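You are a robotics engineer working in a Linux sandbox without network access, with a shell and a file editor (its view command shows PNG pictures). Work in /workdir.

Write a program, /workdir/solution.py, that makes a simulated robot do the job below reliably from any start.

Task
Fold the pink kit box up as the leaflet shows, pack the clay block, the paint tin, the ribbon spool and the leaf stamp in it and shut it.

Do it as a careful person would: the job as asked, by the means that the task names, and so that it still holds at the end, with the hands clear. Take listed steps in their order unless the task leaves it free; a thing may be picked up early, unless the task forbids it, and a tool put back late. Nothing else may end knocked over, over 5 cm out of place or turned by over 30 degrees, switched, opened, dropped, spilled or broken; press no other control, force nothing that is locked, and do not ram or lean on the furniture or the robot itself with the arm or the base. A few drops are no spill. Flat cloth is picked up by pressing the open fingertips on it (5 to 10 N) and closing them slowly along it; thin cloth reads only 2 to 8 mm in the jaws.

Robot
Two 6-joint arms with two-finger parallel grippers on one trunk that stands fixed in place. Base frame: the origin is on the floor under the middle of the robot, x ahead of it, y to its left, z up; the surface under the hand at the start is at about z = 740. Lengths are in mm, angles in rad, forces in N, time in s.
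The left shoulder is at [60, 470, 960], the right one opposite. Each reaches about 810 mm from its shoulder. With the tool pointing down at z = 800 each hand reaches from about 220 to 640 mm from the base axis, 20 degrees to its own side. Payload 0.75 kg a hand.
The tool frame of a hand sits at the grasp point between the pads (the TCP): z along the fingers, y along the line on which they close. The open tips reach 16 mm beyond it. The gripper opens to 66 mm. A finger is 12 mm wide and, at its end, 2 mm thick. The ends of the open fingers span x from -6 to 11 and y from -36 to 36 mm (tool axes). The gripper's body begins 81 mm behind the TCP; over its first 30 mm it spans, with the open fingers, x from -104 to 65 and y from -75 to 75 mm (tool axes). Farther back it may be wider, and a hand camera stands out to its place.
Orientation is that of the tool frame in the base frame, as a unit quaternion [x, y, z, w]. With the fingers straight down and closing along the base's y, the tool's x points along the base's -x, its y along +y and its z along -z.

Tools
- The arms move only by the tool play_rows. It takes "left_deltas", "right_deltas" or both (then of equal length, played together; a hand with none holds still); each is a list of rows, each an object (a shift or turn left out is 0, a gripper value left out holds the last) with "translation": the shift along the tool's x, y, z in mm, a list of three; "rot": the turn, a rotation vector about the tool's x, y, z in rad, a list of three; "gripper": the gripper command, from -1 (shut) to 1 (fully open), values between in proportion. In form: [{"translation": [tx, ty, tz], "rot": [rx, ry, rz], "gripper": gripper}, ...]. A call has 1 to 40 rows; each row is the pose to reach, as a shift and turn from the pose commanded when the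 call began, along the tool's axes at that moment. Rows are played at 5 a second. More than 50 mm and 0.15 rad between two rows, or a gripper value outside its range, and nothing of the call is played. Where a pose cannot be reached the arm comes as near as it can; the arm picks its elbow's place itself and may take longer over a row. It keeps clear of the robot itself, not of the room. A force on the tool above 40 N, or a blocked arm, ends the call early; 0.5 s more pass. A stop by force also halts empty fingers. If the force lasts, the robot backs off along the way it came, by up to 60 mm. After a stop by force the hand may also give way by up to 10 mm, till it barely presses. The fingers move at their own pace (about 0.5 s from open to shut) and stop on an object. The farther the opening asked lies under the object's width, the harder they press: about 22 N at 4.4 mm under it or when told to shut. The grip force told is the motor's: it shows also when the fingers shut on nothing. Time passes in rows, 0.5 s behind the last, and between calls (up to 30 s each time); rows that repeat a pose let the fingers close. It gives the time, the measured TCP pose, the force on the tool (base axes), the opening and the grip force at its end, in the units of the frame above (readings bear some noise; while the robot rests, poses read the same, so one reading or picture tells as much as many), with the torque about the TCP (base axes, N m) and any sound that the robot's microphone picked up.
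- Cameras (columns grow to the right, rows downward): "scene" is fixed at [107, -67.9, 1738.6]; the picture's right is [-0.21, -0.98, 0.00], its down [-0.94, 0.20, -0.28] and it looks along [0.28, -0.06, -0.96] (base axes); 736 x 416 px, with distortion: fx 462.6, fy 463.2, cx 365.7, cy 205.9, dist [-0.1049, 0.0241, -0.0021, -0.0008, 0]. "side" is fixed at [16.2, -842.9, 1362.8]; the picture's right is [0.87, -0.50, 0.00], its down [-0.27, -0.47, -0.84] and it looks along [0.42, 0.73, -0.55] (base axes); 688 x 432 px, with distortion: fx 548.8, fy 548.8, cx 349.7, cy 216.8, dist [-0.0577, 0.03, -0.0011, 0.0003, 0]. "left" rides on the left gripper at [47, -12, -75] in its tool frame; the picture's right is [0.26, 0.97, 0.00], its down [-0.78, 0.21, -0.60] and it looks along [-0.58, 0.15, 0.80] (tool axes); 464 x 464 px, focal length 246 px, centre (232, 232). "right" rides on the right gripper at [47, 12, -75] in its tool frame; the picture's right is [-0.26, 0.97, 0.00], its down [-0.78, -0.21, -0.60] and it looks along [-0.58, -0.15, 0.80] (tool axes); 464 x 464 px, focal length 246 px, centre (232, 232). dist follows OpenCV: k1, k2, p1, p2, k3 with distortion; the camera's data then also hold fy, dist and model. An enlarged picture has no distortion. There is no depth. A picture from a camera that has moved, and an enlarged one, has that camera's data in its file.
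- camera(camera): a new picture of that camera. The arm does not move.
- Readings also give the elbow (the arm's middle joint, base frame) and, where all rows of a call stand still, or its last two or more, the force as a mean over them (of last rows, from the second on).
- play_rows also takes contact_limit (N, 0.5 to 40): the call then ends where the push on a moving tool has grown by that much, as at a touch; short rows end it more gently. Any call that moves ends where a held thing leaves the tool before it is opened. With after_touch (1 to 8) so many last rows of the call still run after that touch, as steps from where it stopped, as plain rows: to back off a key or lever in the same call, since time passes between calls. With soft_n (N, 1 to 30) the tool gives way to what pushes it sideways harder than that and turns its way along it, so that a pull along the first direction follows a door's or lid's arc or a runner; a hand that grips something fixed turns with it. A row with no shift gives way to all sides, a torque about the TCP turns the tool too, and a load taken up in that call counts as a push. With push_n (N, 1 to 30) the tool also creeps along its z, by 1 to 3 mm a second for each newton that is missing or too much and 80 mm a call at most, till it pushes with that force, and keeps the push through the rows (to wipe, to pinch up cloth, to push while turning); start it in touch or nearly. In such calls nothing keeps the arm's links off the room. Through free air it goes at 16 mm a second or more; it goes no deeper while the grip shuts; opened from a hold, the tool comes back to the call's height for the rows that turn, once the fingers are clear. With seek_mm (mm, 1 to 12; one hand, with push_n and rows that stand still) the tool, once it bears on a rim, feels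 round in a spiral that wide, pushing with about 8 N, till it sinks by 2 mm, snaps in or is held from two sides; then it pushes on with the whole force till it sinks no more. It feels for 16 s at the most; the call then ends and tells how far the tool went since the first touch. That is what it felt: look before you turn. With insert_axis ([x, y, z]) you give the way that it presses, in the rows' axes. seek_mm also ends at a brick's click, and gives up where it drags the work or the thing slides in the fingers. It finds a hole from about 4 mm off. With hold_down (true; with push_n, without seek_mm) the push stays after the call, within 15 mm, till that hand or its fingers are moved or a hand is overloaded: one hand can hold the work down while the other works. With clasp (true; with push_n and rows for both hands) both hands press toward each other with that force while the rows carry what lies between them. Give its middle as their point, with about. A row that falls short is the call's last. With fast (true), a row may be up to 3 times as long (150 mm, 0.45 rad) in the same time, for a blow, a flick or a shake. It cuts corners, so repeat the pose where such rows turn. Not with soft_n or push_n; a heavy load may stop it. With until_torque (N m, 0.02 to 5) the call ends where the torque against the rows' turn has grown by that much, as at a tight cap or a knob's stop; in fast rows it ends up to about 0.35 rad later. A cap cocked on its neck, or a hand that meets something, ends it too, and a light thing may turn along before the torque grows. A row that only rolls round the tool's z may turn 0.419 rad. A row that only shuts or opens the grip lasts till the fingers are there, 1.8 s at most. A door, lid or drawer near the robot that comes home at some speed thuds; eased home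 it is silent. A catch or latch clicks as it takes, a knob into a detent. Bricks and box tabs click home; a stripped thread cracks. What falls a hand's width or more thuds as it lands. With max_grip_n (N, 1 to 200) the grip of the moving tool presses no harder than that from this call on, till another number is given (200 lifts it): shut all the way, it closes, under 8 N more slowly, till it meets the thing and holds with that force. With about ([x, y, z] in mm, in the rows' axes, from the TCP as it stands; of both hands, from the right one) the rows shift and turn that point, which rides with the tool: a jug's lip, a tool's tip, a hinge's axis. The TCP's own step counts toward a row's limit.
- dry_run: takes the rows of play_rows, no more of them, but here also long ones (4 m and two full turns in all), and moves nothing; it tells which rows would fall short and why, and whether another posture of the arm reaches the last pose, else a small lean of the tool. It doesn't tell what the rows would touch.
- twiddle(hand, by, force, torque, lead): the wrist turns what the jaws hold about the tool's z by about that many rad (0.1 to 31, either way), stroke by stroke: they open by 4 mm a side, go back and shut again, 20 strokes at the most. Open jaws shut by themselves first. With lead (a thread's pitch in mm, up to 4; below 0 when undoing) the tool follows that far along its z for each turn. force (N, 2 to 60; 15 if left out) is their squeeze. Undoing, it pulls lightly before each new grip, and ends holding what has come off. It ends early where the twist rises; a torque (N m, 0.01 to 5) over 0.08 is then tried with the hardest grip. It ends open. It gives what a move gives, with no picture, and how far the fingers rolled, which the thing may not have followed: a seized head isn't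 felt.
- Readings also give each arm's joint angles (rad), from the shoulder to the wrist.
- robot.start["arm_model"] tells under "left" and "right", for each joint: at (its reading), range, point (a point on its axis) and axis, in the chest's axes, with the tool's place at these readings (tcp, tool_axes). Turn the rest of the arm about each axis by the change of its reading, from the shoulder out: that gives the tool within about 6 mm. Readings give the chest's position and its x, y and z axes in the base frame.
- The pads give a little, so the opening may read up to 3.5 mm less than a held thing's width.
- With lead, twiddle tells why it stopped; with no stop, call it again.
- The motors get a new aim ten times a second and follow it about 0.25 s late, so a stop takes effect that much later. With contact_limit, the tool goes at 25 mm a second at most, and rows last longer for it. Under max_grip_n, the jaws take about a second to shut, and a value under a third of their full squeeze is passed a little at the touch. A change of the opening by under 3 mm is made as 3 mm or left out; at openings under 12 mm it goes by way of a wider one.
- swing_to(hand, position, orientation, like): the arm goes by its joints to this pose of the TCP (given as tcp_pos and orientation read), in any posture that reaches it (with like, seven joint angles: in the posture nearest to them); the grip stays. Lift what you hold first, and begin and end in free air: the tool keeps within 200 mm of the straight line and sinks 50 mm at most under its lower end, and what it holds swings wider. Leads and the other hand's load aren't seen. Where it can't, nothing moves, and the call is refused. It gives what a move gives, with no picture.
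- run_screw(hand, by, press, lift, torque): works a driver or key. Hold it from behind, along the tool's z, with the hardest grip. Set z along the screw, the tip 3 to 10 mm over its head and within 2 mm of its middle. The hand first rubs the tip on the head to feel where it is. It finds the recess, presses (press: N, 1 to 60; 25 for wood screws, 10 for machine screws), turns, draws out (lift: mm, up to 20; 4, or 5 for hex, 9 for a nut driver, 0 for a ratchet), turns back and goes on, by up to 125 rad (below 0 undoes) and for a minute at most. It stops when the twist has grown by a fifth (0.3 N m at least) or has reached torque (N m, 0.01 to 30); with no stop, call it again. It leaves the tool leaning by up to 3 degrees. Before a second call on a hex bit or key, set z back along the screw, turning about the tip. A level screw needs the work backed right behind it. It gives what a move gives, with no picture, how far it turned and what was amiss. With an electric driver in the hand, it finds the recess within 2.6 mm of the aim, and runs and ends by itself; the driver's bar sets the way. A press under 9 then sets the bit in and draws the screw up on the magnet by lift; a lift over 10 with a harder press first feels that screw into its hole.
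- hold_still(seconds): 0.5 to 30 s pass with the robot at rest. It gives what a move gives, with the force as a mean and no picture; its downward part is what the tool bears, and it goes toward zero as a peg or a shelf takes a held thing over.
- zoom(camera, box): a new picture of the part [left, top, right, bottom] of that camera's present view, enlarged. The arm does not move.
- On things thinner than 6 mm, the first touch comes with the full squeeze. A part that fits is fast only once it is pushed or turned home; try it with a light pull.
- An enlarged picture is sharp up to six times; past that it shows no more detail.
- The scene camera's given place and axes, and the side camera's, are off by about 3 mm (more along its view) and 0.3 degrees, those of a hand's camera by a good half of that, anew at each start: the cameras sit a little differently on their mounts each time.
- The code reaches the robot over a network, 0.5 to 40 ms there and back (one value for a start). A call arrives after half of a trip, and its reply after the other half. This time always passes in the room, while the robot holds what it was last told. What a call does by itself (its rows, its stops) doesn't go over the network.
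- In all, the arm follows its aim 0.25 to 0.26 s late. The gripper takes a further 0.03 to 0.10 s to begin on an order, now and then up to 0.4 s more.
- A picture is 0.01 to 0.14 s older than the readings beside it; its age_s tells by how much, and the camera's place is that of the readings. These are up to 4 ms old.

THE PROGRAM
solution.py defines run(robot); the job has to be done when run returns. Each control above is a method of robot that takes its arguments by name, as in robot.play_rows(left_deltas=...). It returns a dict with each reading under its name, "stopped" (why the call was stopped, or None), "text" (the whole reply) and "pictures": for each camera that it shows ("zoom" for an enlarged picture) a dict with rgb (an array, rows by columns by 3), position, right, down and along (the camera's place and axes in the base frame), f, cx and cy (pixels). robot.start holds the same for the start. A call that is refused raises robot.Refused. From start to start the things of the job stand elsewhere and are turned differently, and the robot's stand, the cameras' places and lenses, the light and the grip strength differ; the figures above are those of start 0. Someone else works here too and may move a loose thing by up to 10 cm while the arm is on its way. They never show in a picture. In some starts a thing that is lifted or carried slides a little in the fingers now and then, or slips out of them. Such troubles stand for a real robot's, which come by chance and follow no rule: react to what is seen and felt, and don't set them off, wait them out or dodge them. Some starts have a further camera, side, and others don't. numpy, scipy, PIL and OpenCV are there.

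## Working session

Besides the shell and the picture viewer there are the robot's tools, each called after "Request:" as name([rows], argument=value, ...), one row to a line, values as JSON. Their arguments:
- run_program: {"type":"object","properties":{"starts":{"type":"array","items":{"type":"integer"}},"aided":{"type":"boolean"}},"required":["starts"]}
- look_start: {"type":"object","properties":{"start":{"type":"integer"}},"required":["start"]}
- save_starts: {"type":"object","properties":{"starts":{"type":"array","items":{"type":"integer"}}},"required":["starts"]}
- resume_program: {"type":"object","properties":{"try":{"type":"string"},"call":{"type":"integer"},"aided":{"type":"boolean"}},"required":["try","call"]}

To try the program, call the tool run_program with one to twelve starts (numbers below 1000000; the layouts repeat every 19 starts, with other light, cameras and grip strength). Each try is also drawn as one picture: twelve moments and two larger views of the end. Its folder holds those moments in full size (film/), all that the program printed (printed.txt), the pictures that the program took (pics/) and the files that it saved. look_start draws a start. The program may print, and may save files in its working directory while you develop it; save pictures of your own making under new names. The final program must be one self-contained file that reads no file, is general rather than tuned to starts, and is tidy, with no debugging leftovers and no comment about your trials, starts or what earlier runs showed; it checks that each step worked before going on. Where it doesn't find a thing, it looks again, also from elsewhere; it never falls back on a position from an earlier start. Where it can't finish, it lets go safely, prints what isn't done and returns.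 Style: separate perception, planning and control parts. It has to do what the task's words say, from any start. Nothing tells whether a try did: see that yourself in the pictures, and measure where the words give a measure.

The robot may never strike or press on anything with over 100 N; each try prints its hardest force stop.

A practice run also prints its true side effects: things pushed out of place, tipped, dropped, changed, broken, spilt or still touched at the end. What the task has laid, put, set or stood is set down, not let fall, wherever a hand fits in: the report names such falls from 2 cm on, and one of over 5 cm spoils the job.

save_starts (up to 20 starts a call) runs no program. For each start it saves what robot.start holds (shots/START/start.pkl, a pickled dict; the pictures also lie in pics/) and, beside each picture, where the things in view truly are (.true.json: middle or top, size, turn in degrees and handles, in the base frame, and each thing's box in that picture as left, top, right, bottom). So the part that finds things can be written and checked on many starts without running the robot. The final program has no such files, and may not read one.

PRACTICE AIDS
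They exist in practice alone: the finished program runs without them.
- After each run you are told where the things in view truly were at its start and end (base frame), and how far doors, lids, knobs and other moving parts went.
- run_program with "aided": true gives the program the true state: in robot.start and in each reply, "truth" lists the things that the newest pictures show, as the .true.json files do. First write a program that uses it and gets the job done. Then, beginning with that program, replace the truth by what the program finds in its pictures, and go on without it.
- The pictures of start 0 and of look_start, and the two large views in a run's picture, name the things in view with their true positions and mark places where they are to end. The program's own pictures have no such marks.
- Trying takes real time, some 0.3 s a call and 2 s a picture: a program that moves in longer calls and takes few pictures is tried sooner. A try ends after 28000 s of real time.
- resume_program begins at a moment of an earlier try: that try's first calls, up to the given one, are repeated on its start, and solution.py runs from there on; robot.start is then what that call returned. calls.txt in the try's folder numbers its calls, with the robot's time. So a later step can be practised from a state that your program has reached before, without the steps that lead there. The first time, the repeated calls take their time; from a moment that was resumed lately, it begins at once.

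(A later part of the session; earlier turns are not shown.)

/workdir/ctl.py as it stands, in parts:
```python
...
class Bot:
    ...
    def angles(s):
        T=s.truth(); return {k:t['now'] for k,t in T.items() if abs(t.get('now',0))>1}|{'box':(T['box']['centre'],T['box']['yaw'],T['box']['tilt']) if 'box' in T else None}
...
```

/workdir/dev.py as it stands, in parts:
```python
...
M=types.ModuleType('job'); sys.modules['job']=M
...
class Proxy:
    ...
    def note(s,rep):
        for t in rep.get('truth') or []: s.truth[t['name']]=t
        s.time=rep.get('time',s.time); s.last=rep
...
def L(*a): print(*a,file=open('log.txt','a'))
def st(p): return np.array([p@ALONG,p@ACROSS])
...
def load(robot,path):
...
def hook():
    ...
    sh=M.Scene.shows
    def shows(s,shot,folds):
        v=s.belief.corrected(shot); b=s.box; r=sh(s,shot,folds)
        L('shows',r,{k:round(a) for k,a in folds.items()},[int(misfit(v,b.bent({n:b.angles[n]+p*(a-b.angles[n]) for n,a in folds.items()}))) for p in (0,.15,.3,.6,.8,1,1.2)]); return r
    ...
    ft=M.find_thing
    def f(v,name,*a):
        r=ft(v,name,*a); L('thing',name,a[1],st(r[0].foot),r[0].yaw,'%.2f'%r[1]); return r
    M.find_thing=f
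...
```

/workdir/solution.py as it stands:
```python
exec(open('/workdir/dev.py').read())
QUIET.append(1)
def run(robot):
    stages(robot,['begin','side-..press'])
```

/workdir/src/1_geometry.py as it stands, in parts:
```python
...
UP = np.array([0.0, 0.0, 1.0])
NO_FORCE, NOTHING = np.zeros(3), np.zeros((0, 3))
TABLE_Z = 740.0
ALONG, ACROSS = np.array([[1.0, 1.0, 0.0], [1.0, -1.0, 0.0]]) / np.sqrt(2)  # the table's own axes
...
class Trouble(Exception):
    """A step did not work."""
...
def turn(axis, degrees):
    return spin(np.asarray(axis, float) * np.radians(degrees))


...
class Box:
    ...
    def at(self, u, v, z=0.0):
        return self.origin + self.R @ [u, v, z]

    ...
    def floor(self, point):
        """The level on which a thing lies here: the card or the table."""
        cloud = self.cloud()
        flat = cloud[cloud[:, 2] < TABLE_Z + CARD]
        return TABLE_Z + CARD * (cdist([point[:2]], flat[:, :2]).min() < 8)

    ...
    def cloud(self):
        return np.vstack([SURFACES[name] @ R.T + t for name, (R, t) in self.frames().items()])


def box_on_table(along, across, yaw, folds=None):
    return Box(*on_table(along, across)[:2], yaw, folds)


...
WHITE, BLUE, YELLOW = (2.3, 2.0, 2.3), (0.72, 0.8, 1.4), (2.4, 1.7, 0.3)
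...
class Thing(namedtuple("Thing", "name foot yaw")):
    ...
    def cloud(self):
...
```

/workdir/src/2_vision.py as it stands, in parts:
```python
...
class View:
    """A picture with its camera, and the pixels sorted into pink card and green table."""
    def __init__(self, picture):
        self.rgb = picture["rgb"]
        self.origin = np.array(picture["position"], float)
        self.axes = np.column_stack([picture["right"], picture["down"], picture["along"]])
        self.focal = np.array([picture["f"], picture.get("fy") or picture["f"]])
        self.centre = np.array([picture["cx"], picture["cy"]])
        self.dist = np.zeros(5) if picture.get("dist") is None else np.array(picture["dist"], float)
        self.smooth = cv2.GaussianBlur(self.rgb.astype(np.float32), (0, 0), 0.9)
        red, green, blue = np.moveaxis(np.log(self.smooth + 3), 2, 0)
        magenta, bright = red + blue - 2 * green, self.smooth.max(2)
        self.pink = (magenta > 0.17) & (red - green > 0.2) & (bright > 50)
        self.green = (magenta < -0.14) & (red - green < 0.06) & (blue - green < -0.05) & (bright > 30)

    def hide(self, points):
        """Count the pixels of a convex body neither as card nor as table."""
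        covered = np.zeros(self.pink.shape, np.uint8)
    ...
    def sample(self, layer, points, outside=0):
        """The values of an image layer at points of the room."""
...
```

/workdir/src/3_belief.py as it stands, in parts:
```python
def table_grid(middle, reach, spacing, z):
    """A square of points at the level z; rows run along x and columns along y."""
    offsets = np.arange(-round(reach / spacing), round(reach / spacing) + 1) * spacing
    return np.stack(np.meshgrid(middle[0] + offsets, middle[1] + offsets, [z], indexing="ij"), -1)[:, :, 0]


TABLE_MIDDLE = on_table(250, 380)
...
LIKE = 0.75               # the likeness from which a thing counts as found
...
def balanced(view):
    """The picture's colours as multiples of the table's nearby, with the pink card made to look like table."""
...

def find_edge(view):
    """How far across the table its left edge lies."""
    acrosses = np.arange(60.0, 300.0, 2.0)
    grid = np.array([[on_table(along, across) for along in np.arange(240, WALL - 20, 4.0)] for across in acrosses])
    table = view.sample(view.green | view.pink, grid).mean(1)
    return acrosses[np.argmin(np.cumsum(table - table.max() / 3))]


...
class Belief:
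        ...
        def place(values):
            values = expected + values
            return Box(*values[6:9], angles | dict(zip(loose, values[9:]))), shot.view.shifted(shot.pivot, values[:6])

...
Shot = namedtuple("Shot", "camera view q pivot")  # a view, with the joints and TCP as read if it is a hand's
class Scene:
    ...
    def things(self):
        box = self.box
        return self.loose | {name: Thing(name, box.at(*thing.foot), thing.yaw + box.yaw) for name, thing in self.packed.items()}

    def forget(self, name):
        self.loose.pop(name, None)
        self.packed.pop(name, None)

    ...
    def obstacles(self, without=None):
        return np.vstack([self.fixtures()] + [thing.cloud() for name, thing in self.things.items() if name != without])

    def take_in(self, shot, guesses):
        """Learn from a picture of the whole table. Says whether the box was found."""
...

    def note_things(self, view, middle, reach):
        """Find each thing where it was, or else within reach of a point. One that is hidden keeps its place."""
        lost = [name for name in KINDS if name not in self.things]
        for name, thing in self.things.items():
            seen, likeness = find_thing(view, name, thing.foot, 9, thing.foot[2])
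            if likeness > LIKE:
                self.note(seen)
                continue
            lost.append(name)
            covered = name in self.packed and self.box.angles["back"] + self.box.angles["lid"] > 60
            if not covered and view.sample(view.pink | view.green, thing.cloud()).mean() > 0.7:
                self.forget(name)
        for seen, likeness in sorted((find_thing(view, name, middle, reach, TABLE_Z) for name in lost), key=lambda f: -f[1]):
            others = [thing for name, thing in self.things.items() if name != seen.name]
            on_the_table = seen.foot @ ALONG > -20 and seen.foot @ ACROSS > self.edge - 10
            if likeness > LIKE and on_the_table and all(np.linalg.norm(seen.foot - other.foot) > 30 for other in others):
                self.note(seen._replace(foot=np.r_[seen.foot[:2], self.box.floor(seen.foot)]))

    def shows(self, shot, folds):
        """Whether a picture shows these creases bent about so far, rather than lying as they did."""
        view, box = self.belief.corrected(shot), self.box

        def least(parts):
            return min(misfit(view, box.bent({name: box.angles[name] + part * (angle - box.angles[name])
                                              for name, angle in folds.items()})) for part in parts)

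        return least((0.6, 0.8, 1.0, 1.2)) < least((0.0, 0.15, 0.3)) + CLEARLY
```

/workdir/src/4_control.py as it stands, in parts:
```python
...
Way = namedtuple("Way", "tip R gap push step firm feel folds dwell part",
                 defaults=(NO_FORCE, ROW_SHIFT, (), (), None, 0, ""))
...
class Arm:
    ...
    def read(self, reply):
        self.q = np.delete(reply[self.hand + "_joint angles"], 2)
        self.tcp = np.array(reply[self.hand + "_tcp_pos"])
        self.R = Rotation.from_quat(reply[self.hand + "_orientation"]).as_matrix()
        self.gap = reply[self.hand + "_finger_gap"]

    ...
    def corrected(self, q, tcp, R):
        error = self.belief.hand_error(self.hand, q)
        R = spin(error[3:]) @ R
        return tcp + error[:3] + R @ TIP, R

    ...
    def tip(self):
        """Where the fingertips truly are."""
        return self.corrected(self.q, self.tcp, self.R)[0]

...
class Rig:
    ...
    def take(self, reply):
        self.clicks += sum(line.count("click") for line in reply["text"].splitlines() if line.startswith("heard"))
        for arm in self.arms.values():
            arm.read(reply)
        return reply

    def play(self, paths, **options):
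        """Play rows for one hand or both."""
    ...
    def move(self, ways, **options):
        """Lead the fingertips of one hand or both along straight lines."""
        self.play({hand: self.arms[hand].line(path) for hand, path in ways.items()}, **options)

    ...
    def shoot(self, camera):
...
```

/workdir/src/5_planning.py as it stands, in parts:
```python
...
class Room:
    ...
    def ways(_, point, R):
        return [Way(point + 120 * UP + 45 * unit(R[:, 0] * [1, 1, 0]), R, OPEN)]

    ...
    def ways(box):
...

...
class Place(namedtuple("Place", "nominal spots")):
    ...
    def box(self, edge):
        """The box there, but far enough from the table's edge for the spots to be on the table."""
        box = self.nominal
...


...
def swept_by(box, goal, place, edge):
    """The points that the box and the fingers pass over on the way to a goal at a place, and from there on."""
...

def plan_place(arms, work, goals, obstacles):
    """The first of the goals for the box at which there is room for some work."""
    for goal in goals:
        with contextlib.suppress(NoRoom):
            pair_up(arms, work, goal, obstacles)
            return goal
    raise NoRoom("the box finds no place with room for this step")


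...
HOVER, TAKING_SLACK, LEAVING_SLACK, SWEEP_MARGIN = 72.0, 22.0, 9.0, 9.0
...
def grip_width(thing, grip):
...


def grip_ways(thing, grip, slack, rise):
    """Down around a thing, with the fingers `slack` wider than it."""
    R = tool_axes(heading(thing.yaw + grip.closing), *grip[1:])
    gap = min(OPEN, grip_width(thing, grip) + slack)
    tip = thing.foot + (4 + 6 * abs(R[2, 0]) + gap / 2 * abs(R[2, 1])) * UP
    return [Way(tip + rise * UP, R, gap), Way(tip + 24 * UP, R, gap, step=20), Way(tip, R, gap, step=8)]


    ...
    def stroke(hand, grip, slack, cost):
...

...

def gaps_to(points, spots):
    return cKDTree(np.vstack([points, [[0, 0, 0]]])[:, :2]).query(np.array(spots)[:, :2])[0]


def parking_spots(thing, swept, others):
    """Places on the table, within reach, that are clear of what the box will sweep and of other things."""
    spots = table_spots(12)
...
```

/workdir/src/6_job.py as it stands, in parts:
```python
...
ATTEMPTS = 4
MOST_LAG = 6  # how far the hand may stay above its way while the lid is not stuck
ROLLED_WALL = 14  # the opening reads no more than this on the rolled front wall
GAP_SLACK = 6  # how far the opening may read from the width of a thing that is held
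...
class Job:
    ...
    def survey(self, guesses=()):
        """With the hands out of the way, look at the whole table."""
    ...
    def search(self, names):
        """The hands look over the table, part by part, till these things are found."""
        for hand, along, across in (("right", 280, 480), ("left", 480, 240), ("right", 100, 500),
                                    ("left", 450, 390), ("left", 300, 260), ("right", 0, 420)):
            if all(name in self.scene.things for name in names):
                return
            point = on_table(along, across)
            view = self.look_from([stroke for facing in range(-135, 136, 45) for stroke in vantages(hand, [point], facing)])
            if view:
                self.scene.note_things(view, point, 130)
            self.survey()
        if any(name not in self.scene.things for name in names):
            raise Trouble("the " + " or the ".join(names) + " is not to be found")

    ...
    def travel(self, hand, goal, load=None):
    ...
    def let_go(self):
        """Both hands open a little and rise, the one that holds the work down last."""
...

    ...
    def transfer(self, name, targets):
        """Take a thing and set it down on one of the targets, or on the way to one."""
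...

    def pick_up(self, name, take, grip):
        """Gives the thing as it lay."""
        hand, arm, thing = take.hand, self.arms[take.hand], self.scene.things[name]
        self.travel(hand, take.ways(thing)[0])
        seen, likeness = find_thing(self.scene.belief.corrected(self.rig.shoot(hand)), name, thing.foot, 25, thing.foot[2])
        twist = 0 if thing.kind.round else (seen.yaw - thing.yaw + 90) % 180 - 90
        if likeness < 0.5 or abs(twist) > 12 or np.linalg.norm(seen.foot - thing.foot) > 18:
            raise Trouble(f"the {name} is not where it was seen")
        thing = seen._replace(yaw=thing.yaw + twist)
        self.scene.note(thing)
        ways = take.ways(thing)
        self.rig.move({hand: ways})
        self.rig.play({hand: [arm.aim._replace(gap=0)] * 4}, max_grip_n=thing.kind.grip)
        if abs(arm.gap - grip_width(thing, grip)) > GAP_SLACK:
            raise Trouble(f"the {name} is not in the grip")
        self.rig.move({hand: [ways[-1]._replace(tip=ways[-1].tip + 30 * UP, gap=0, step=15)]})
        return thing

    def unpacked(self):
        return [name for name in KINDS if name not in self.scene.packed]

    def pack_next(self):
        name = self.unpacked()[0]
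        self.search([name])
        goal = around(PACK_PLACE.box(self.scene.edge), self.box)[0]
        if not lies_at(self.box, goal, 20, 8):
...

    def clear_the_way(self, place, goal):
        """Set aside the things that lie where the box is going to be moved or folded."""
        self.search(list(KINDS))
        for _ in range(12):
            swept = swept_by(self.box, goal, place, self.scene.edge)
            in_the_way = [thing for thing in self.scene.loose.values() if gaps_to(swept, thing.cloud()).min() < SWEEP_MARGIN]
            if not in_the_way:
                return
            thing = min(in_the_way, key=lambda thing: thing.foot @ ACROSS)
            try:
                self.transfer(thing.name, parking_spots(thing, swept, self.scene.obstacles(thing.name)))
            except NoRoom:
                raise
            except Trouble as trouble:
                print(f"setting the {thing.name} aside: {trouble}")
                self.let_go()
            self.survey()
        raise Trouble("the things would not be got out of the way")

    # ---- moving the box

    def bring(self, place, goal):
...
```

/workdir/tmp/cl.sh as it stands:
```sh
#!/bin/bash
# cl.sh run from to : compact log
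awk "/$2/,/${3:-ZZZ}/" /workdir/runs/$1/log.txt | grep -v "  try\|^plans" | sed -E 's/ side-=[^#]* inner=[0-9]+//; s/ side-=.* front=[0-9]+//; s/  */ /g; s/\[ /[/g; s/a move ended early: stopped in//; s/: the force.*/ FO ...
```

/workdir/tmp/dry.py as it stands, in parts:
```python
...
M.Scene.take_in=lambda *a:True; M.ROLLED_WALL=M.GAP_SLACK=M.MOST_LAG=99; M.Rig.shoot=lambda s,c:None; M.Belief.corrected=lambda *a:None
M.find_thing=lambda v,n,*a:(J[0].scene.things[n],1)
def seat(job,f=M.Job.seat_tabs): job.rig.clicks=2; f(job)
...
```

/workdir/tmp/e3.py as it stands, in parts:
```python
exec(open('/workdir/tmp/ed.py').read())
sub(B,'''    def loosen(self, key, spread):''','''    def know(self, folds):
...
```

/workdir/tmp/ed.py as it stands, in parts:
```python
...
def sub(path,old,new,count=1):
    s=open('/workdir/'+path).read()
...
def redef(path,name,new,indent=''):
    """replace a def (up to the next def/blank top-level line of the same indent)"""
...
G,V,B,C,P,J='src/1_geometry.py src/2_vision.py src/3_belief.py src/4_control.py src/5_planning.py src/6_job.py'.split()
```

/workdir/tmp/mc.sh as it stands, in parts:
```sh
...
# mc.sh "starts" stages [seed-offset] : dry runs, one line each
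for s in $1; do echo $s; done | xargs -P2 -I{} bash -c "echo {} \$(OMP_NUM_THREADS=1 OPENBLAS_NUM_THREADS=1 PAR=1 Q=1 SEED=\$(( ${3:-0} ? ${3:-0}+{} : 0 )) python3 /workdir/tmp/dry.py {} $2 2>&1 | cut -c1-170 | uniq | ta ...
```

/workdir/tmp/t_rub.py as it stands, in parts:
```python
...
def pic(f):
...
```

View /workdir/tmp/a.png

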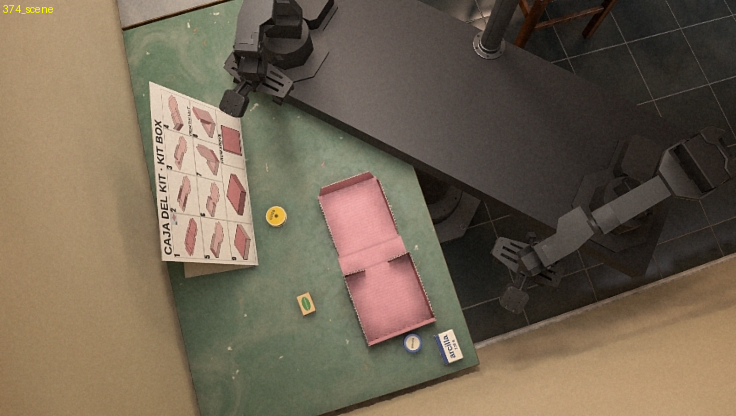

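```bash
cd /workdir && for r in 074_start10{0,1,2,3,4,5,6,7,8,9}; do echo $r; W=400 tmp/cl.sh $r 'STAGE wall' 'STAGE flat' | grep "^#.* R .* L \|^pair\|^shows\|STOP" | sed -E "s/ gap [0-9.]+//g; s/ g[0-9]+//g; s/ L \[[^]]*\] z[-0-9.]+ miss \[[^]]*\]//; s/[{}':,]//g; s/closing|flip|spot|force//g" | cut -c1-120 | head -$([ $r = 074_start103 ] && echo 20 || echo 5); done
```

```text
074_start100
pair (R along 20 lean 15  1) (L  180 pitch 0 lean 20  -1  [30 -20]  15.0)
#251 R [69 334] z2 miss [-1 -1 -0] F-0010 F-1419 B[398 309. 136. ]
#252 R [79 333] z2 miss [0 1 0] F-140-2 F3-120 B[398 309. 136. ]
#253 R [91 327] z75 miss [2 1 0] F-3-0-5 F21019 B[403 309. 136. ] lid=8
shows True back 4 lid 10 [5559 5510 5507 4915 4181 3142 1807]
074_start101
pair (R along 20 lean 15  1) (L  270 pitch 15 lean 0  -1  [10 0]  15.0)
#253 R [73 336] z2 miss [-1 -0 0] F1-116 F-1617 B[398 312 135. ]
#254 R [80 336] z3 miss [-0 0 0] F-14-0-3 F4820 B[398 312 136. ]
#255 R [94 330] z77 miss [3 2 2] F-21-3 F2019 B[403 313 136. ] lid=8
shows True back 4 lid 10 [5621 5539 5485 4897 4124 3054 1619]
074_start102
pair (R along 20 lean 15  1) (L  270 pitch 15 lean 0  -1  [10 0]  15.0)
#232 R [68 338] z3 miss [-2 -2 1] F-4-116 F1316 B[400 311 135. ]
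#233 R [79 338] z4 miss [0 0 1] F-11-1-2 F3318 B[400 311 135. ]
#234 R [92 331] z78 miss [2 2 2. ] F-1-0-4 F3519 B[408. 311 135. ] lid=8
shows True back 4 lid 10 [7690 7620 7527 7110 6356 5302 3962]
074_start103
pair (R along 20 lean 15  1) (L  270 pitch 15 lean 0  -1  [10 0]  15.0)
#262 R [70 361] z5 miss [-0 -0 3] F-5-116 F0-120 B[393 337 135. ]
#263 R [87 360] z12 miss [6 8 6] F-4-0-3 F31022 B[393 337 135. ]
#264 R [98 353] z82 miss [3 3 3] F-10-4 F1419 B[393 337 135. ]
shows False back 4 lid 10 [983 1382 1930 2925 3204 3800 4742]
pair (R along 20 lean 15  1) (L  270 pitch 15 lean 0  -1  [10 0]  15.0)
#277 R [70 358] z5 miss [-1 -0 3] F-3-018 F-1-219 B[393 330 136. ]
#278 R [85 358. ] z11 miss [4 6 5] F-3-0-3 F3122 B[393 330 136. ]
#279 R [97 351] z82 miss [3 2 4. ] F-11-4 F1219 B[393 330 136. ]
shows False back 4 lid 10 [700 1054 1660 2734 3033 3556 4594]
pair (R along 20 lean 15  1) (L  270 pitch 15 lean 0  -1  [10 0]  15.0)
#292 R [70 356] z5 miss [-1. -0 3] F-6-118 F0119 B[393 322 137. ]
#293 R [88 355. ] z13 miss [6 8 7] F-4-0-3 F3721 B[393 322 137. ]
#294 R [98. 347] z82 miss [2 3 3] F-21-5 F2820 B[393 323 137. ]
shows False back 4 lid 10 [501 833 1375 2557 2872 3475 4479]
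pair (R along 20 lean 15  1) (L  270 pitch 15 lean 0  -1  [10 0]  15.0)
pair (R along 20 lean 15  1) (L  270 pitch 15 lean 0  -1  [10 0]  15.0)
#313 R [68 357] z5 miss [-1. -1 3] F-3-117 F-0-421 B[393 338. 134. ]
#314 R [84 357] z11 miss [6. 6 5] F-30-3 F2717 B[393 338. 134. ]
#315 R [97 351. ] z82 miss [3 2 3] F-1-0-4 F1918 B[393 338. 134. ]
074_start104
pair (R along 20 lean 15  1) (L  270 pitch 15 lean 0  -1  [10 0]  15.0)
#247 R [70 340] z3 miss [-1 -0 1] F-2-012 F-1320 B[398 317 136. ]
#248 R [79 343] z3 miss [2 0 0] F-81-2 F3020 B[398 318 136. ]
#249 R [91 333] z78 miss [1 1 1] F-4-0-4 F2118 B[403 318 136. ] lid=8
shows True back 4 lid 10 [5732 5654 5652 5082 4325 3264 1871]
074_start105
pair (R along 20 lean 15  1) (L  270 pitch 15 lean 0  -1  [10 0]  15.0)
#256 R [70 342] z2 miss [-1 -1 0] F-4-014 F1217 B[391 308 136. ]
#257 R [79 341] z2 miss [0 1 0] F-121-2 F3219 B[392 309. 136. ]
#258 R [92 335] z78 miss [3. 1 2] F-2-0-5 F3-220 B[396 309. 136. ] lid=8
shows True back 4 lid 10 [6369 6291 6264 5640 4902 3861 2452]
074_start106
pair (R along 20 lean 15  1) (L  0 pitch 0 lean -20  1  [30 -20]  15.0)
#286 R [68 341. ] z4 miss [-0 -2 2] F-2-115 F0122 B[398 314. 136. ]
#287 R [78 341] z6 miss [1 0 1] F-101-2 F3-120 B[399 314 136. ]
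#288 R [90 331] z78 miss [1 2 1. ] F-2-2-4 F2518 B[404 315 136. ] lid=9
shows True back 4 lid 10 [7598 7492 7345 6970 6259 5191 4040]
074_start107
pair (R along 20 lean 15  1) (L  270 pitch 15 lean 0  -1  [10 0]  15.0)
#248 R [70. 342] z2 miss [-1 -2 0] F-2-214 F-1419 B[397 311 136. ]
#249 R [80 342] z3 miss [1. 1 0] F-12-0-2 F3918 B[397 311 136. ]
#250 R [92 335] z76 miss [2 1 1. ] F-20-5 F2321 B[402 311 136. ] lid=9
shows True back 4 lid 10 [6197 6136 6117 5527 4768 3708 2375]
074_start108
pair (R along 20 lean 15  1) (L  0 pitch 0 lean -20  1  [30 0]  15.0)
#262 R [69 371] z3 miss [-2 -1 0] F-1-013 F0-121 B[400 345 136. ]
#263 R [79 371] z4 miss [0 0 1] F-14-1-3 F3718 B[400 345 136. ]
#264 R [92 364] z78 miss [3. 3 2] F-0-0-4 F2221 B[405 345 136. ] lid=8
shows True back 4 lid 10 [5713 5693 5687 5176 4475 3487 2149]
074_start109
pair (R along 20 lean 15  1) (L  0 pitch 0 lean -20  1  [30 -20]  15.0)
#253 R [67 341] z3 miss [-2 -3 1] F-5-116 F-1-120 B[397 312 136. ]
#254 R [79 340] z4 miss [0 0 0] F-140-2 F4-320 B[398 313 136. ]
#255 R [91 333] z77 miss [2 1 1] F-2-1-4 F3019 B[403 313 136. ] lid=8
shows True back 4 lid 10 [5179 5149 5159 4570 3842 2807 1560]
```

```bash
cd /workdir && ls -d runs/07[1-3]*; for r in $(ls -d runs/07[1-3]* | sed 's/runs.//'); do echo $r; W=400 tmp/cl.sh $r 'STAGE wall' 'STAGE flat' | grep "^#.* R .* L \|^shows\|STOP\|^T [a-z]*$" | sed -E "s/ gap [0-9.]+//g; s/ g[0-9]+//g; s/ L \[[^]]*\] z[-0-9.]+ miss \[[^]]*\]//; s/closing|flip|spot|force//g" | cut -c1-100 | head -6; done; cat tmp/sol*.py 2>/dev/null | head -0; cat runs/073_start*/solution.py | head -40
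```

```text
runs/071_start17
runs/072_start17
runs/073_start17
071_start17
072_start17
073_start17
exec(open('/workdir/dev.py').read())
def trials(job):
    r=job.rig.robot; M.Job.clear_the_way=lambda *a:None; line=M.Arm.line
    def slow(s,ways,start=None):
        rows=line(s,ways,start); out=[]; last=s.aim
        for x in rows: out+=[Row((x.q+last.q)/2,(x.gap+last.gap)/2,(x.push+last.push)/2),x]; last=x
        return out
    for mode in ['base','slow','light']*4:
        M.LID_EDGE_FORCE=7 if mode=='light' else 9; w=M.back_wall_work(); res='ok'; L('T MODE',mode)
        if mode=='light': w=w._replace(holds=[h._replace(ways=partial(h.ways,force=16)) for h in w.holds])
        try:
            stroke,hold=job.get_ready(M.BACK_PLACE,w); c0=np.array(r.truth['pink kit box']['centre'])
            job.rig.move({hold.hand:hold.ways(job.box)}); ways=stroke.ways(job.box); n=[i for i,x in enumerate(ways) if x.folds][0]
            if mode=='slow': M.Arm.line=slow
            job.rig.stroke(stroke.hand,ways[:n]+[ways[n]._replace(folds=None)],hold.hand); M.Arm.line=line
            res='ok %.0f'%r.truth['pink kit box lid flap']['centre'][2]
            e=ways[n]; job.rig.stroke(stroke.hand,[e._replace(tip=e.tip-25*job.box.u-25*UP,push=NO_FORCE,folds=None)],hold.hand)
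        except Trouble as e: res=str(e)[20:55]
        M.Arm.line=line; slip=(np.array(r.truth['pink kit box']['centre'])-c0)@job.box.R
        job.let_go(); job.review([{'back':0,'lid':0}])
        print(mode,res,'slip',slip[:2])
def run(robot):
    stages(robot,[sync,trials],'/workdir/runs/070_start17/ck_bear+.pkl')
```

```bash
cd /workdir && cat tmp/ed.py; grep -n "Thing(\|KINDS\|find_thing\|\.kind" src/*.py | grep -v "^src/5" | cut -c1-170; grep -n "Thing(\|KINDS" src/5*.py
```

```text
import re
def sub(path,old,new,count=1):
    s=open('/workdir/'+path).read()
    assert s.count(old)>=1,(path,old[:60])
    assert count!=1 or s.count(old)==1,('many',path,old[:60])
    open('/workdir/'+path,'w').write(s.replace(old,new))
def redef(path,name,new,indent=''):
    """replace a def (up to the next def/blank top-level line of the same indent)"""
    s=open('/workdir/'+path).read()
    m=re.search(r'^%sdef %s\(.*?(?=^\n*(?:%s)\S|\Z)'%(indent,name,'|'.join([indent,''])),s[0:],re.S|re.M)
    i=m.start(); j=re.search(r'\n\n+(?=(?:%s)\S)|\n\Z'%('|'.join([indent,''])),s[i:]).start()+i
    open('/workdir/'+path,'w').write(s[:i]+new.strip('\n')+s[j:])
G,V,B,C,P,J='src/1_geometry.py src/2_vision.py src/3_belief.py src/4_control.py src/5_planning.py src/6_job.py'.split()
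src/1_geometry.py:282:KINDS = {
src/1_geometry.py:291:class Thing(namedtuple("Thing", "name foot yaw")):
src/1_geometry.py:296:        return KINDS[self.name]
src/1_geometry.py:300:        length, width, _ = self.kind.size
src/1_geometry.py:301:        return (length if self.kind.round else np.hypot(length, width)) / 2
src/1_geometry.py:304:        length, width, height = self.kind.size
src/1_geometry.py:307:        if not self.kind.round:
src/3_belief.py:62:def find_thing(view, name, middle, reach, floor):
src/3_belief.py:64:    kind, colours = KINDS[name], balanced(view)
src/3_belief.py:77:    return Thing(name, np.array([*middle, floor]), yaw), score
src/3_belief.py:244:        return self.loose | {name: Thing(name, box.at(*thing.foot), thing.yaw + box.yaw) for name, thing in self.packed.items()}
src/3_belief.py:254:            self.packed[thing.name] = Thing(thing.name, box.local(thing.foot), thing.yaw - box.yaw)
src/3_belief.py:277:        lost = [name for name in KINDS if name not in self.things]
src/3_belief.py:279:            seen, likeness = find_thing(view, name, thing.foot, 9, thing.foot[2])
src/3_belief.py:287:        for seen, likeness in sorted((find_thing(view, name, middle, reach, TABLE_Z) for name in lost), key=lambda f: -f[1]):
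src/6_job.py:217:        seen, likeness = find_thing(self.scene.belief.corrected(self.rig.shoot(hand)), name, thing.foot, 25, thing.foot[2])
src/6_job.py:218:        twist = 0 if thing.kind.round else (seen.yaw - thing.yaw + 90) % 180 - 90
src/6_job.py:225:        self.rig.play({hand: [arm.aim._replace(gap=0)] * 4}, max_grip_n=thing.kind.grip)
src/6_job.py:232:        return [name for name in KINDS if name not in self.scene.packed]
src/6_job.py:244:        self.search(list(KINDS))
```

```bash
cd /workdir && cat > tmp/e1.py <<'E'
exec(open('/workdir/tmp/ed.py').read())
sub(V,'''(blue - green < -0.05) & (bright > 30)
''','''(blue - green < -0.05) & (bright > 30)
        if self.green.any():
            self.pink &= blue - green > np.median((blue - green)[self.green]) - 0.02
''')
sub(G,'''

class Thing(namedtuple("Thing", "name foot yaw")):
    """One of the things to pack; foot is the middle of its underside."""

    @property
    def kind(self):
        return KINDS[self.name]
''','''

def ways_to_lie(kind):
    """A thing the right way up, and then as it may lie after a fall, when it is known by its outline alone."""
    length, width, height = kind.size
    return [kind] + [kind._replace(size=size, patches=[("oval" if kind.round else "box", *size[:2], 0, WHITE)])
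                     for size in ((length, width, height), (length, height, width)) if size[2] < 40]


class Thing(namedtuple("Thing", "name foot yaw fallen", defaults=(0, 0))):
    """One of the things to pack; foot is the middle of its underside, and `fallen` picks one of its ways to lie."""

    @property
    def kind(self):
        return ways_to_lie(KINDS[self.name])[self.fallen]
''')
redef(B,'drawing','''
def standing_out(colours):
    """A balanced picture with all that is brighter than the table, or of another hue, made white."""
    logs = np.log(colours)
    level = logs.mean(2, keepdims=True)
    difference = np.linalg.norm(logs - level, axis=2, keepdims=True) + np.maximum(level, 0)
    return np.float32(1 + np.interp(difference, (0.2, 0.45), (0, 1)) * (np.array(WHITE) - 1))


def drawing(thing, spacing, slant):
    """A thing's top, with a strip of table around it. A fallen thing's sides, seen at a slant, are drawn too."""
    grid = table_grid((0, 0), thing.radius + (14 if thing.fallen else 1 if thing.kind.round else 4), spacing, 0.0)
    picture = np.ones(grid.shape, np.float32)
    depths = np.linspace(0, thing.kind.size[2], 4) if thing.fallen else [0]
    for (shape, length, width, offset, colour), depth in itertools.product(thing.kind.patches, depths):
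        local = (grid - depth * slant) @ turn(UP, thing.yaw)
        x, y = np.abs(local[..., 0]), np.abs(local[..., 1] - offset)
        outside = (np.maximum(x - length / 2, y - width / 2) if shape == "box"
                   else (np.hypot(x / length, y / width) - 0.5) * width)
        cover = np.clip(0.5 - outside / max(spacing, 2), 0, 1)[..., None]
        picture += cover * (colour - picture)
    return picture
''')
redef(B,'find_thing','''
def find_thing(view, thing, reach, taken=NOTHING):
    """The best likeness of a thing within reach of its place, but not at points that are taken, and how like it is."""
    colours = standing_out(balanced(view)) if thing.fallen else balanced(view)
    top, yaws = thing.foot[2] + thing.kind.size[2], np.arange(0, 360, 12)
    for spacing in (3.0, 1.0):
        grid = table_grid(thing.foot, reach + max(thing.kind.size) + 6 * bool(thing.fallen), spacing, top)
        top_view, found = view.sample(colours, grid, outside=1.0), []
        free = gaps_to(taken, grid) > 15 if len(taken) else np.ones(grid.shape[:2])
        for yaw in [0] if thing.kind.round else yaws:
            pattern = drawing(thing._replace(yaw=yaw), spacing, (view.origin - thing.foot) / (view.origin[2] - top))
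            middles = (slice(len(pattern) // 2, -(len(pattern) // 2)),) * 2
            scores = cv2.matchTemplate(top_view, pattern, cv2.TM_CCOEFF_NORMED)
            gain = cv2.matchTemplate(top_view, pattern, cv2.TM_CCOEFF) / (pattern.var((0, 1)).sum() * len(pattern) ** 2)
            _, score, _, (column, row) = cv2.minMaxLoc(scores * np.clip(gain / 0.45, 0, 1) * free[middles])
            found.append((score, yaw, *grid[middles][row, column, :2]))
        score, yaw, *middle = max(found)
        thing, reach, yaws = thing._replace(foot=np.r_[middle, thing.foot[2]], yaw=yaw), 0, yaw + np.arange(-10, 11, 2)
    return thing, score
''')
sub(B,'''        return self.loose | {name: Thing(name, box.at(*thing.foot), thing.yaw + box.yaw) for name, thing in self.packed.items()}
''','''        return self.loose | {name: thing._replace(foot=box.at(*thing.foot), yaw=thing.yaw + box.yaw)
                             for name, thing in self.packed.items()}
''')
sub(B,'Thing(thing.name, box.local(thing.foot), thing.yaw - box.yaw)','thing._replace(foot=box.local(thing.foot), yaw=thing.yaw - box.yaw)')
redef(B,'note_things','''
    def note_things(self, view, middle, reach):
        """Find each thing where it was, or else within reach of a point. One that is hidden keeps its place."""
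        lost = [name for name in KINDS if name not in self.things]
        for name, thing in self.things.items():
            if name in self.packed and self.box.angles["back"] + self.box.angles["lid"] > 60:
                continue
            seen, likeness = find_thing(view, thing, 9)
            if likeness > LIKE:
                self.note(seen)
                continue
            lost.append(name)
            if view.sample(view.pink | view.green, thing.cloud()).mean() > 0.7:
                self.forget(name)
        middle = np.r_[middle[:2], TABLE_Z]
        self.note_finds([find_thing(view, Thing(name, middle), reach) for name in lost])
        self.note_finds([find_thing(view, Thing(name, middle, 0, fallen), reach, self.obstacles())
                         for name in KINDS if name not in self.things for fallen in range(1, len(ways_to_lie(KINDS[name])))])

    def note_finds(self, finds):
        """Accept the best likeness of each thing, if it is a good one, on the table and not another thing."""
        noted = []
        for seen, likeness in sorted(finds, key=lambda find: -find[1]):
            on_the_table = seen.foot @ ALONG > -20 and seen.foot @ ACROSS > self.edge - 10
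            alone = all(np.linalg.norm(seen.foot - other.foot) > 30 for name, other in self.things.items() if name != seen.name)
            if likeness > LIKE and on_the_table and alone and seen.name not in noted:
                self.note(seen._replace(foot=np.r_[seen.foot[:2], self.box.floor(seen.foot)]))
                noted.append(seen.name)
''','    ')
sub(J,'self.rig.shoot(hand)), name, thing.foot, 25, thing.foot[2])','self.rig.shoot(hand)), thing, 25)')
sub(P,'''def gaps_to(points, spots):
    return cKDTree(np.vstack([points, [[0, 0, 0]]])[:, :2]).query(np.array(spots)[:, :2])[0]


''','')
sub(G,'''def box_on_table(''','''def gaps_to(points, spots):
    """How far each spot is from the nearest of the points, seen from above."""
    return cKDTree(np.vstack([points, [[0, 0, 0]]])[:, :2]).query(np.array(spots)[..., :2])[0]


def box_on_table(''')
sub('dev.py','''    def f(v,name,*a):
        r=ft(v,name,*a); L('thing',name,a[1],st(r[0].foot),r[0].yaw,'%.2f'%r[1]); return r''','''    def f(v,t,*a):
        r=ft(v,t,*a); L('thing',t.name,'F%d'%t.fallen if t.fallen else '',a[0],st(r[0].foot),r[0].yaw,'%.2f'%r[1]); return r''')
sub('tmp/dry.py',"M.find_thing=lambda v,n,*a:(J[0].scene.things[n],1)","M.find_thing=lambda v,t,*a:(t,1)")
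E
python3 tmp/e1.py; grep -n "^NOTHING" src/*.py
cat > tmp/t_fall.py <<'E'
import sys,json,glob,os
os.chdir('/tmp'); exec(open('/workdir/tmp/t_rub.py').read().split("if __name__")[0])
for s in range(100,110):
    job,n=pickle.load(open(f'/workdir/runs/074_start{s}/ck_begin.pkl','rb')); S=job.scene
    f=[x for x in sorted(glob.glob(f'/workdir/runs/074_start{s}/pics/*_scene.png'))][3]
    v=View(pic(f)); v=S.belief.corrected(M.Shot('scene',v,None,v.origin)); o=[]
    T=dict(S.loose)
    for n,t in T.items():
        del S.loose[n]; t0=time.time()
        r=[find_thing(v,Thing(n,TABLE_MIDDLE,0,k),400,S.obstacles()) for k in range(1,len(ways_to_lie(KINDS[n])))]; dt=time.time()-t0
        S.loose[n]=t
        fp=max(find_thing(v,Thing(n,TABLE_MIDDLE,0,k),400,S.obstacles())[1] for k in range(1,len(ways_to_lie(KINDS[n]))))
        o.append('%s %s d%.0f y%.0f fp%.2f'%(n[:4],'/'.join('%.2f'%x[1] for x in r),np.linalg.norm(r[0][0].foot-t.foot),(r[0][0].yaw-t.yaw+90)%180-90,fp))
    print(s,' | '.join(o),'%.1fs'%dt)
job,n=pickle.load(open(f'/workdir/runs/074_start104/ck_lift.pkl','rb')); S=job.scene
v=View(pic('/workdir/runs/074_start104/pics/424_scene.png')); S.take_in(M.Shot('scene',v,None,v.origin),[{}]); print(S.loose,list(S.packed))
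E
python3 tmp/t_fall.py; tail -12 /tmp/log.txt
```

```text
100 clay 0.86 d3 y0 fp0.37 | pain 0.91 d2 y0 fp0.47 | leaf 0.90/0.81 d2 y0 fp0.50 | ribb 0.98 d2 y0 fp0.50 0.2s
101 clay 0.93 d2 y-2 fp0.57 | pain 0.96 d1 y0 fp0.56 | leaf 0.83/0.69 d0 y-2 fp0.69 | ribb 0.97 d2 y0 fp0.48 0.2s
102 pain 0.95 d2 y0 fp0.68 | clay 0.94 d6 y0 fp0.54 | ribb 0.95 d2 y0 fp0.66 | leaf 0.89/0.89 d2 y0 fp0.89 2.5s
103 clay 0.94 d0 y0 fp0.51 | pain 0.88 d1 y0 fp0.71 | leaf 0.85/0.79 d2 y2 fp0.79 | ribb 0.97 d3 y0 fp0.65 0.2s
104 clay 0.93 d3 y0 fp0.49 | pain 0.94 d3 y0 fp0.53 | ribb 0.97 d2 y0 fp0.54 | leaf 0.91/0.88 d2 y0 fp0.54 2.4s
105 clay 0.95 d3 y0 fp0.42 | pain 0.92 d2 y0 fp0.60 | ribb 0.90 d4 y0 fp0.58 | leaf 0.90/0.89 d4 y0 fp0.90 2.4s
106 clay 0.96 d1 y0 fp0.64 | pain 0.93 d1 y0 fp0.53 | leaf 0.86/0.70 d0 y0 fp0.70 | ribb 0.93 d0 y0 fp0.51 0.2s
107 clay 0.94 d2 y0 fp0.45 | pain 0.94 d2 y0 fp0.29 | ribb 0.96 d4 y0 fp0.29 | leaf 0.86/0.80 d2 y0 fp0.58 2.3s
108 clay 0.92 d2 y2 fp0.40 | pain 0.95 d2 y0 fp0.52 | ribb 0.98 d2 y0 fp0.53 | leaf 0.89/0.75 d2 y-2 fp0.47 2.4s
109 clay 0.91 d4 y0 fp0.47 | pain 0.91 d4 y0 fp0.53 | ribb 0.97 d3 y0 fp0.54 | leaf 0.89/0.84 d3 y-2 fp0.52 2.3s
{'leaf stamp': Thing(name='leaf stamp', foot=array([ 664.5, -249.9,  740. ]), yaw=np.int64(294), fallen=1)} ['paint tin', 'clay block', 'ribbon spool']
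  try scene 559 0.95 sur 0.9 m 10301 [-0.1 -0.5  0.  -0.5  0.3 -0.1  0.  -0.2] 
chose True 1 {}
thing ribbon spool  9 [237.3 512.9] 0 0.01
thing leaf stamp  9 [336.3 479. ] 346 0.05
thing clay block  9 [553.7 183.4] 102 0.03
thing paint tin  9 [542.3 278. ] 0 0.03
thing ribbon spool  400 [226.7 278.9] 0 0.79
thing leaf stamp  400 [228.8 281. ] 272 0.57
thing clay block  400 [302.3 252.7] 330 0.91
thing paint tin  400 [250.  340.4] 0 0.93
thing leaf stamp F1 400 [293.1 646.6] 294 0.96
thing leaf stamp F2 400 [291. 643.] 284 0.88
```

```bash
cd /workdir && grep -n "NOTHING =\|NOTHING,.*=\|, NOTHING =\|WALL.*=" src/1*.py; cat > tmp/t_fall2.py <<'E'
import sys,json,glob,os
os.chdir('/tmp'); exec(open('/workdir/tmp/t_rub.py').read().split("if __name__")[0])
for r in ['074_start%d'%s for s in range(100,110)]+['070_start%d'%s for s in (7,14,15,16,17,18)]+['068_start%d'%s for s in (1,2,3,4,10,11,12,13)]:
    job,n=pickle.load(open(f'/workdir/runs/{r}/ck_begin.pkl','rb')); S=job.scene
    f=[x for x in sorted(glob.glob(f'/workdir/runs/{r}/pics/*_scene.png'))][3]
    v=View(pic(f)); v=S.belief.corrected(M.Shot('scene',v,None,v.origin)); o=[]
    for n in ('leaf stamp','paint tin','clay block'):
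      for k in range(1,len(ways_to_lie(KINDS[n]))):
        t,sc=find_thing(v,Thing(n,TABLE_MIDDLE,0,k),400,eval(sys.argv[1]))
        if sc>0.62: o.append('%s%d %.2f %s'%(n[:4],k,sc,st(t.foot).round()))
    if o: print(r,S.edge,*o)
E
python3 tmp/t_fall2.py 'S.obstacles()'
```

```text
22:NO_FORCE, NOTHING = np.zeros(3), np.zeros((0, 3))
25:WALL = 628.0   # how far along the table the wall stands
074_start101 138.0 leaf1 0.66 [-217.  432.] leaf2 0.69 [-209.  432.]
074_start102 146.0 leaf1 0.79 [384.  28.] leaf2 0.89 [383.  26.] pain1 0.68 [383.  28.]
074_start103 186.0 leaf1 0.73 [-191.  471.] leaf2 0.79 [-185.  467.] pain1 0.71 [-191.  468.]
074_start105 144.0 leaf1 0.73 [293.  43.] leaf2 0.90 [292.  43.]
074_start106 128.0 leaf2 0.70 [-53. 246.] clay1 0.64 [-319.  363.]
070_start14 138.0 leaf2 0.70 [-144.  357.] clay1 0.63 [-297.  386.]
070_start16 138.0 leaf1 0.72 [306. -14.] leaf2 0.80 [225.  17.] pain1 0.67 [306. -17.] clay1 0.68 [300. -10.]
070_start18 136.0 leaf2 0.69 [-99. 367.]
068_start2 132.0 leaf1 0.64 [402.  -3.] leaf2 0.72 [404.   7.]
068_start3 138.0 leaf1 0.77 [345.  46.] leaf2 0.77 [289. -68.] pain1 0.65 [345.  46.]
068_start10 142.0 leaf2 0.69 [379.  19.]
068_start11 146.0 leaf1 0.68 [314.  20.] clay1 0.70 [335.  19.]
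068_start12 134.0 leaf2 0.62 [437.  64.] clay1 0.67 [-275.  400.]
068_start13 188.0 leaf1 0.65 [-173.  475.] leaf2 0.87 [-191.  402.]
```

```bash
cd /workdir && cat > tmp/e2.py <<'E'
exec(open('/workdir/tmp/ed.py').read())
sub(B,'''def find_thing(view, thing, reach, taken=NOTHING):
    """The best likeness of a thing within reach of its place, but not at points that are taken, and how like it is."""''','''def find_thing(view, thing, reach, vacant=None):
    """The best likeness of a thing within reach of its place, and how like it is. vacant(points) tells where it can lie."""''')
sub(B,"free = gaps_to(taken, grid) > 15 if len(taken) else np.ones(grid.shape[:2])","free = vacant(grid) if vacant else np.ones(grid.shape[:2])")
s=open(B).read(); i=s.index("        middle = np.r_[middle[:2], TABLE_Z]"); j=s.index("    def shows(")
s=s[:i]+'''        middle = np.r_[middle[:2], TABLE_Z]
        self.look_for([Thing(name, middle) for name in lost], view, reach)
        self.look_for([Thing(name, middle, fallen=fallen) for name in KINDS if name not in self.things
                       for fallen in range(1, len(ways_to_lie(KINDS[name])))], view, reach)

    def look_for(self, things, view, reach):
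        """Note the best likeness of each thing within reach, if that is a good one."""
        finds, noted = [find_thing(view, thing, reach, partial(self.vacant, thing.name)) for thing in things], []
        for seen, likeness in sorted(finds, key=lambda find: -find[1]):
            if likeness > LIKE and seen.name not in noted and self.vacant(seen.name, seen.foot):
                self.note(seen._replace(foot=np.r_[seen.foot[:2], self.box.floor(seen.foot)]))
                noted.append(seen.name)

    def vacant(self, name, points):
        """Which of these points are on the table, and not taken by any thing but this one."""
        others = np.reshape([thing.foot for thing in self.things.values() if thing.name != name], (-1, 3))
        return (points @ ALONG > -20) & (points @ ACROSS > self.edge - 10) & (gaps_to(others, points) > 30)

'''+s[j:]
open(B,'w').write(s)
E
python3 tmp/e2.py; python3 tmp/t_fall2.py 'partial(S.vacant,"")'; python3 tmp/t_fall.py | tail -1
```

```text
068_start2 132.0 leaf2 0.72 [567. 123.]Traceback (most recent call last):
  File "/workdir/tmp/t_fall.py", line 10, in <module>
    r=[find_thing(v,Thing(n,TABLE_MIDDLE,0,k),400,S.obstacles()) for k in range(1,len(ways_to_lie(KINDS[n])))]; dt=time.time()-t0
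       ~~~~~~~~~~^^^^^^^^^^^^^^^^^^^^^^^^^^^^^^^^^^^^^^^^^^^^^^^
  File "ALL", line 600, in find_thing
ValueError: The truth value of an array with more than one element is ambiguous. Use a.any() or a.all()
```

```bash
cd /workdir && cat > tmp/e3.py <<'E'
exec(open('/workdir/tmp/ed.py').read())
sub(B,'''        self.look_for([Thing(name, middle) for name in lost], view, reach)
        self.look_for([Thing(name, middle, fallen=fallen) for name in KINDS if name not in self.things
''','''        found = self.look_for([Thing(name, middle) for name in lost], view, reach)
        self.look_for([Thing(name, middle, fallen=fallen) for name in lost if name not in found
''')
sub(B,'''within reach, if that is a good one."""''','''within reach, if that is a good one. Gives the names of those."""''')
sub(B,'''                noted.append(seen.name)
''','''                noted.append(seen.name)
        return noted
''')
sub(B,'self.edge - 10) & (gaps_to','self.edge - 4) & (gaps_to')
sub(B,'seen, likeness = find_thing(view, thing, 9)','seen, likeness = find_again(view, thing, 9)')
sub(B,'np.arange(0, 360, 12)\n    for spacing','np.arange(0, 180 if thing.fallen else 360, 12)\n    for spacing')
sub(B,'''def find_edge(view):''','''def find_again(view, thing, reach):
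    """A thing near its place: the right way up if it looks so, and else as it was last seen to lie."""
    seen, likeness = find_thing(view, thing._replace(fallen=0), reach)
    return find_thing(view, thing, reach) if thing.fallen and likeness < LIKE else (seen, likeness)


def find_edge(view):''')
sub(P,'tip = thing.foot + (4 + 6','tip = thing.foot + (6 + 6')
sub(P,'Way(tip + 24 * UP, R, gap, step=20), Way(tip, R, gap, step=8)]','Way(tip + (thing.kind.size[2] + 2) * UP, R, gap, step=20, firm=(R[:, 1],)), Way(tip, R, gap, step=8)]')
redef(J,'pick_up','''
    def pick_up(self, name, take, grip):
        """Gives the thing as it lay."""
        hand, arm, thing = take.hand, self.arms[take.hand], self.scene.things[name]
        self.travel(hand, take.ways(thing)[0])
        seen, likeness = find_again(self.scene.belief.corrected(self.rig.shoot(hand)), thing, 25)
        twist = 0 if thing.kind.round else (seen.yaw - thing.yaw + 90) % 180 - 90
        if likeness < 0.5 or abs(twist) > 12 or np.linalg.norm(seen.foot - thing.foot) > 18:
            raise Trouble(f"the {name} is not where it was seen")
        thing = seen._replace(yaw=thing.yaw + twist)
        self.scene.note(thing)
        *_, down = ways = take.ways(thing)
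        self.rig.stroke(hand, ways)
        if arm.tip[2] - down.tip[2] > MOST_LAG:
            raise Trouble(f"the fingers do not go down round the {name}")
        self.rig.play({hand: [arm.aim._replace(gap=0)] * 4}, max_grip_n=thing.kind.grip)
        self.check_grip(hand, thing, grip)
        self.rig.move({hand: [down._replace(tip=down.tip + 30 * UP, gap=0, step=15)]})
        self.check_grip(hand, thing, grip)
        return thing

    def check_grip(self, hand, thing, grip):
        if abs(self.arms[hand].gap - grip_width(thing, grip)) > GAP_SLACK:
            raise Trouble(f"the {thing.name} is not in the grip")
''','    ')
sub(J,"MOST_LAG = 6  # how far the hand may stay above its way while the lid is not stuck","MOST_LAG = 6  # how far a hand may stay above its way while nothing is stuck")
redef(J,'clear_the_way','''
    def clear_the_way(self, place, goal):
        """Set aside the things that lie where the box is going to be moved or folded, as far as a hand can."""
        self.search(list(KINDS))
        left_alone = []
        for _ in range(12):
            swept = swept_by(self.box, goal, place, self.scene.edge)
            things = [thing for name, thing in self.scene.loose.items()
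                      if name not in left_alone and in_the_way(thing, self.box, swept)]
            if not things:
                return
            thing = min(things, key=lambda thing: thing.foot @ ACROSS)
            try:
                self.transfer(thing.name, parking_spots(thing, swept, self.scene.obstacles(thing.name)))
            except Trouble as trouble:
                print(f"setting the {thing.name} aside: {trouble}")
                left_alone += [thing.name] * isinstance(trouble, NoRoom)
                self.let_go()
            self.survey()
        raise Trouble("the things would not be got out of the way")
''','    ')
sub(P,'''def plan_place(''','''def in_the_way(thing, box, swept):
    """Whether a thing lies on the card, or the swept points come near it, and nearer than the box is now."""
    now, least = (gaps_to(points, thing.cloud()).min() for points in (box.cloud(), swept))
    return least < np.clip(now - 2, 2.5, SWEEP_MARGIN)


def plan_place(''')
E
python3 tmp/e3.py; sed -i 's/400,S.obstacles())/400,partial(S.vacant,n))/g' tmp/t_fall.py; python3 tmp/t_fall.py | tail -1; python3 tmp/dry.py runs/074_start101/ck_flap.pkl lift,pack 2>&1 | tail -4; grep transfer /tmp/log.txt
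```

```text
{'leaf stamp': Thing(name='leaf stamp', foot=array([ 664.5, -249.9,  740. ]), yaw=np.int64(114), fallen=1)} ['paint tin', 'clay block', 'ribbon spool']
put cpu0 #323 t=0 box [413.5 309.9] 48.2 err [231.5 178.3  -1.8] 
lift cpu3 #336 t=44 box [282. 295.] 60.0 err [128.   95.8  10. ] back=14/nan
pack cpu6 #375 t=122 box [282. 295.] 60.0 err [128.   95.8  10. ] 
transfer clay block [547.3 205.3] -> [294.  258.7] left (90, 0, 0, 1) -108
transfer paint tin [535.3 286.5] -> [251.3 342.6] left (90, 0, -30, 1) 300
transfer ribbon spool [127.3 527.9] -> [226.4 276.8] right (90, 0, 0, 1) 360
transfer leaf stamp [366.7 512.2] -> [320.4 330.3] right (270, 0, -30, 1) -22
```

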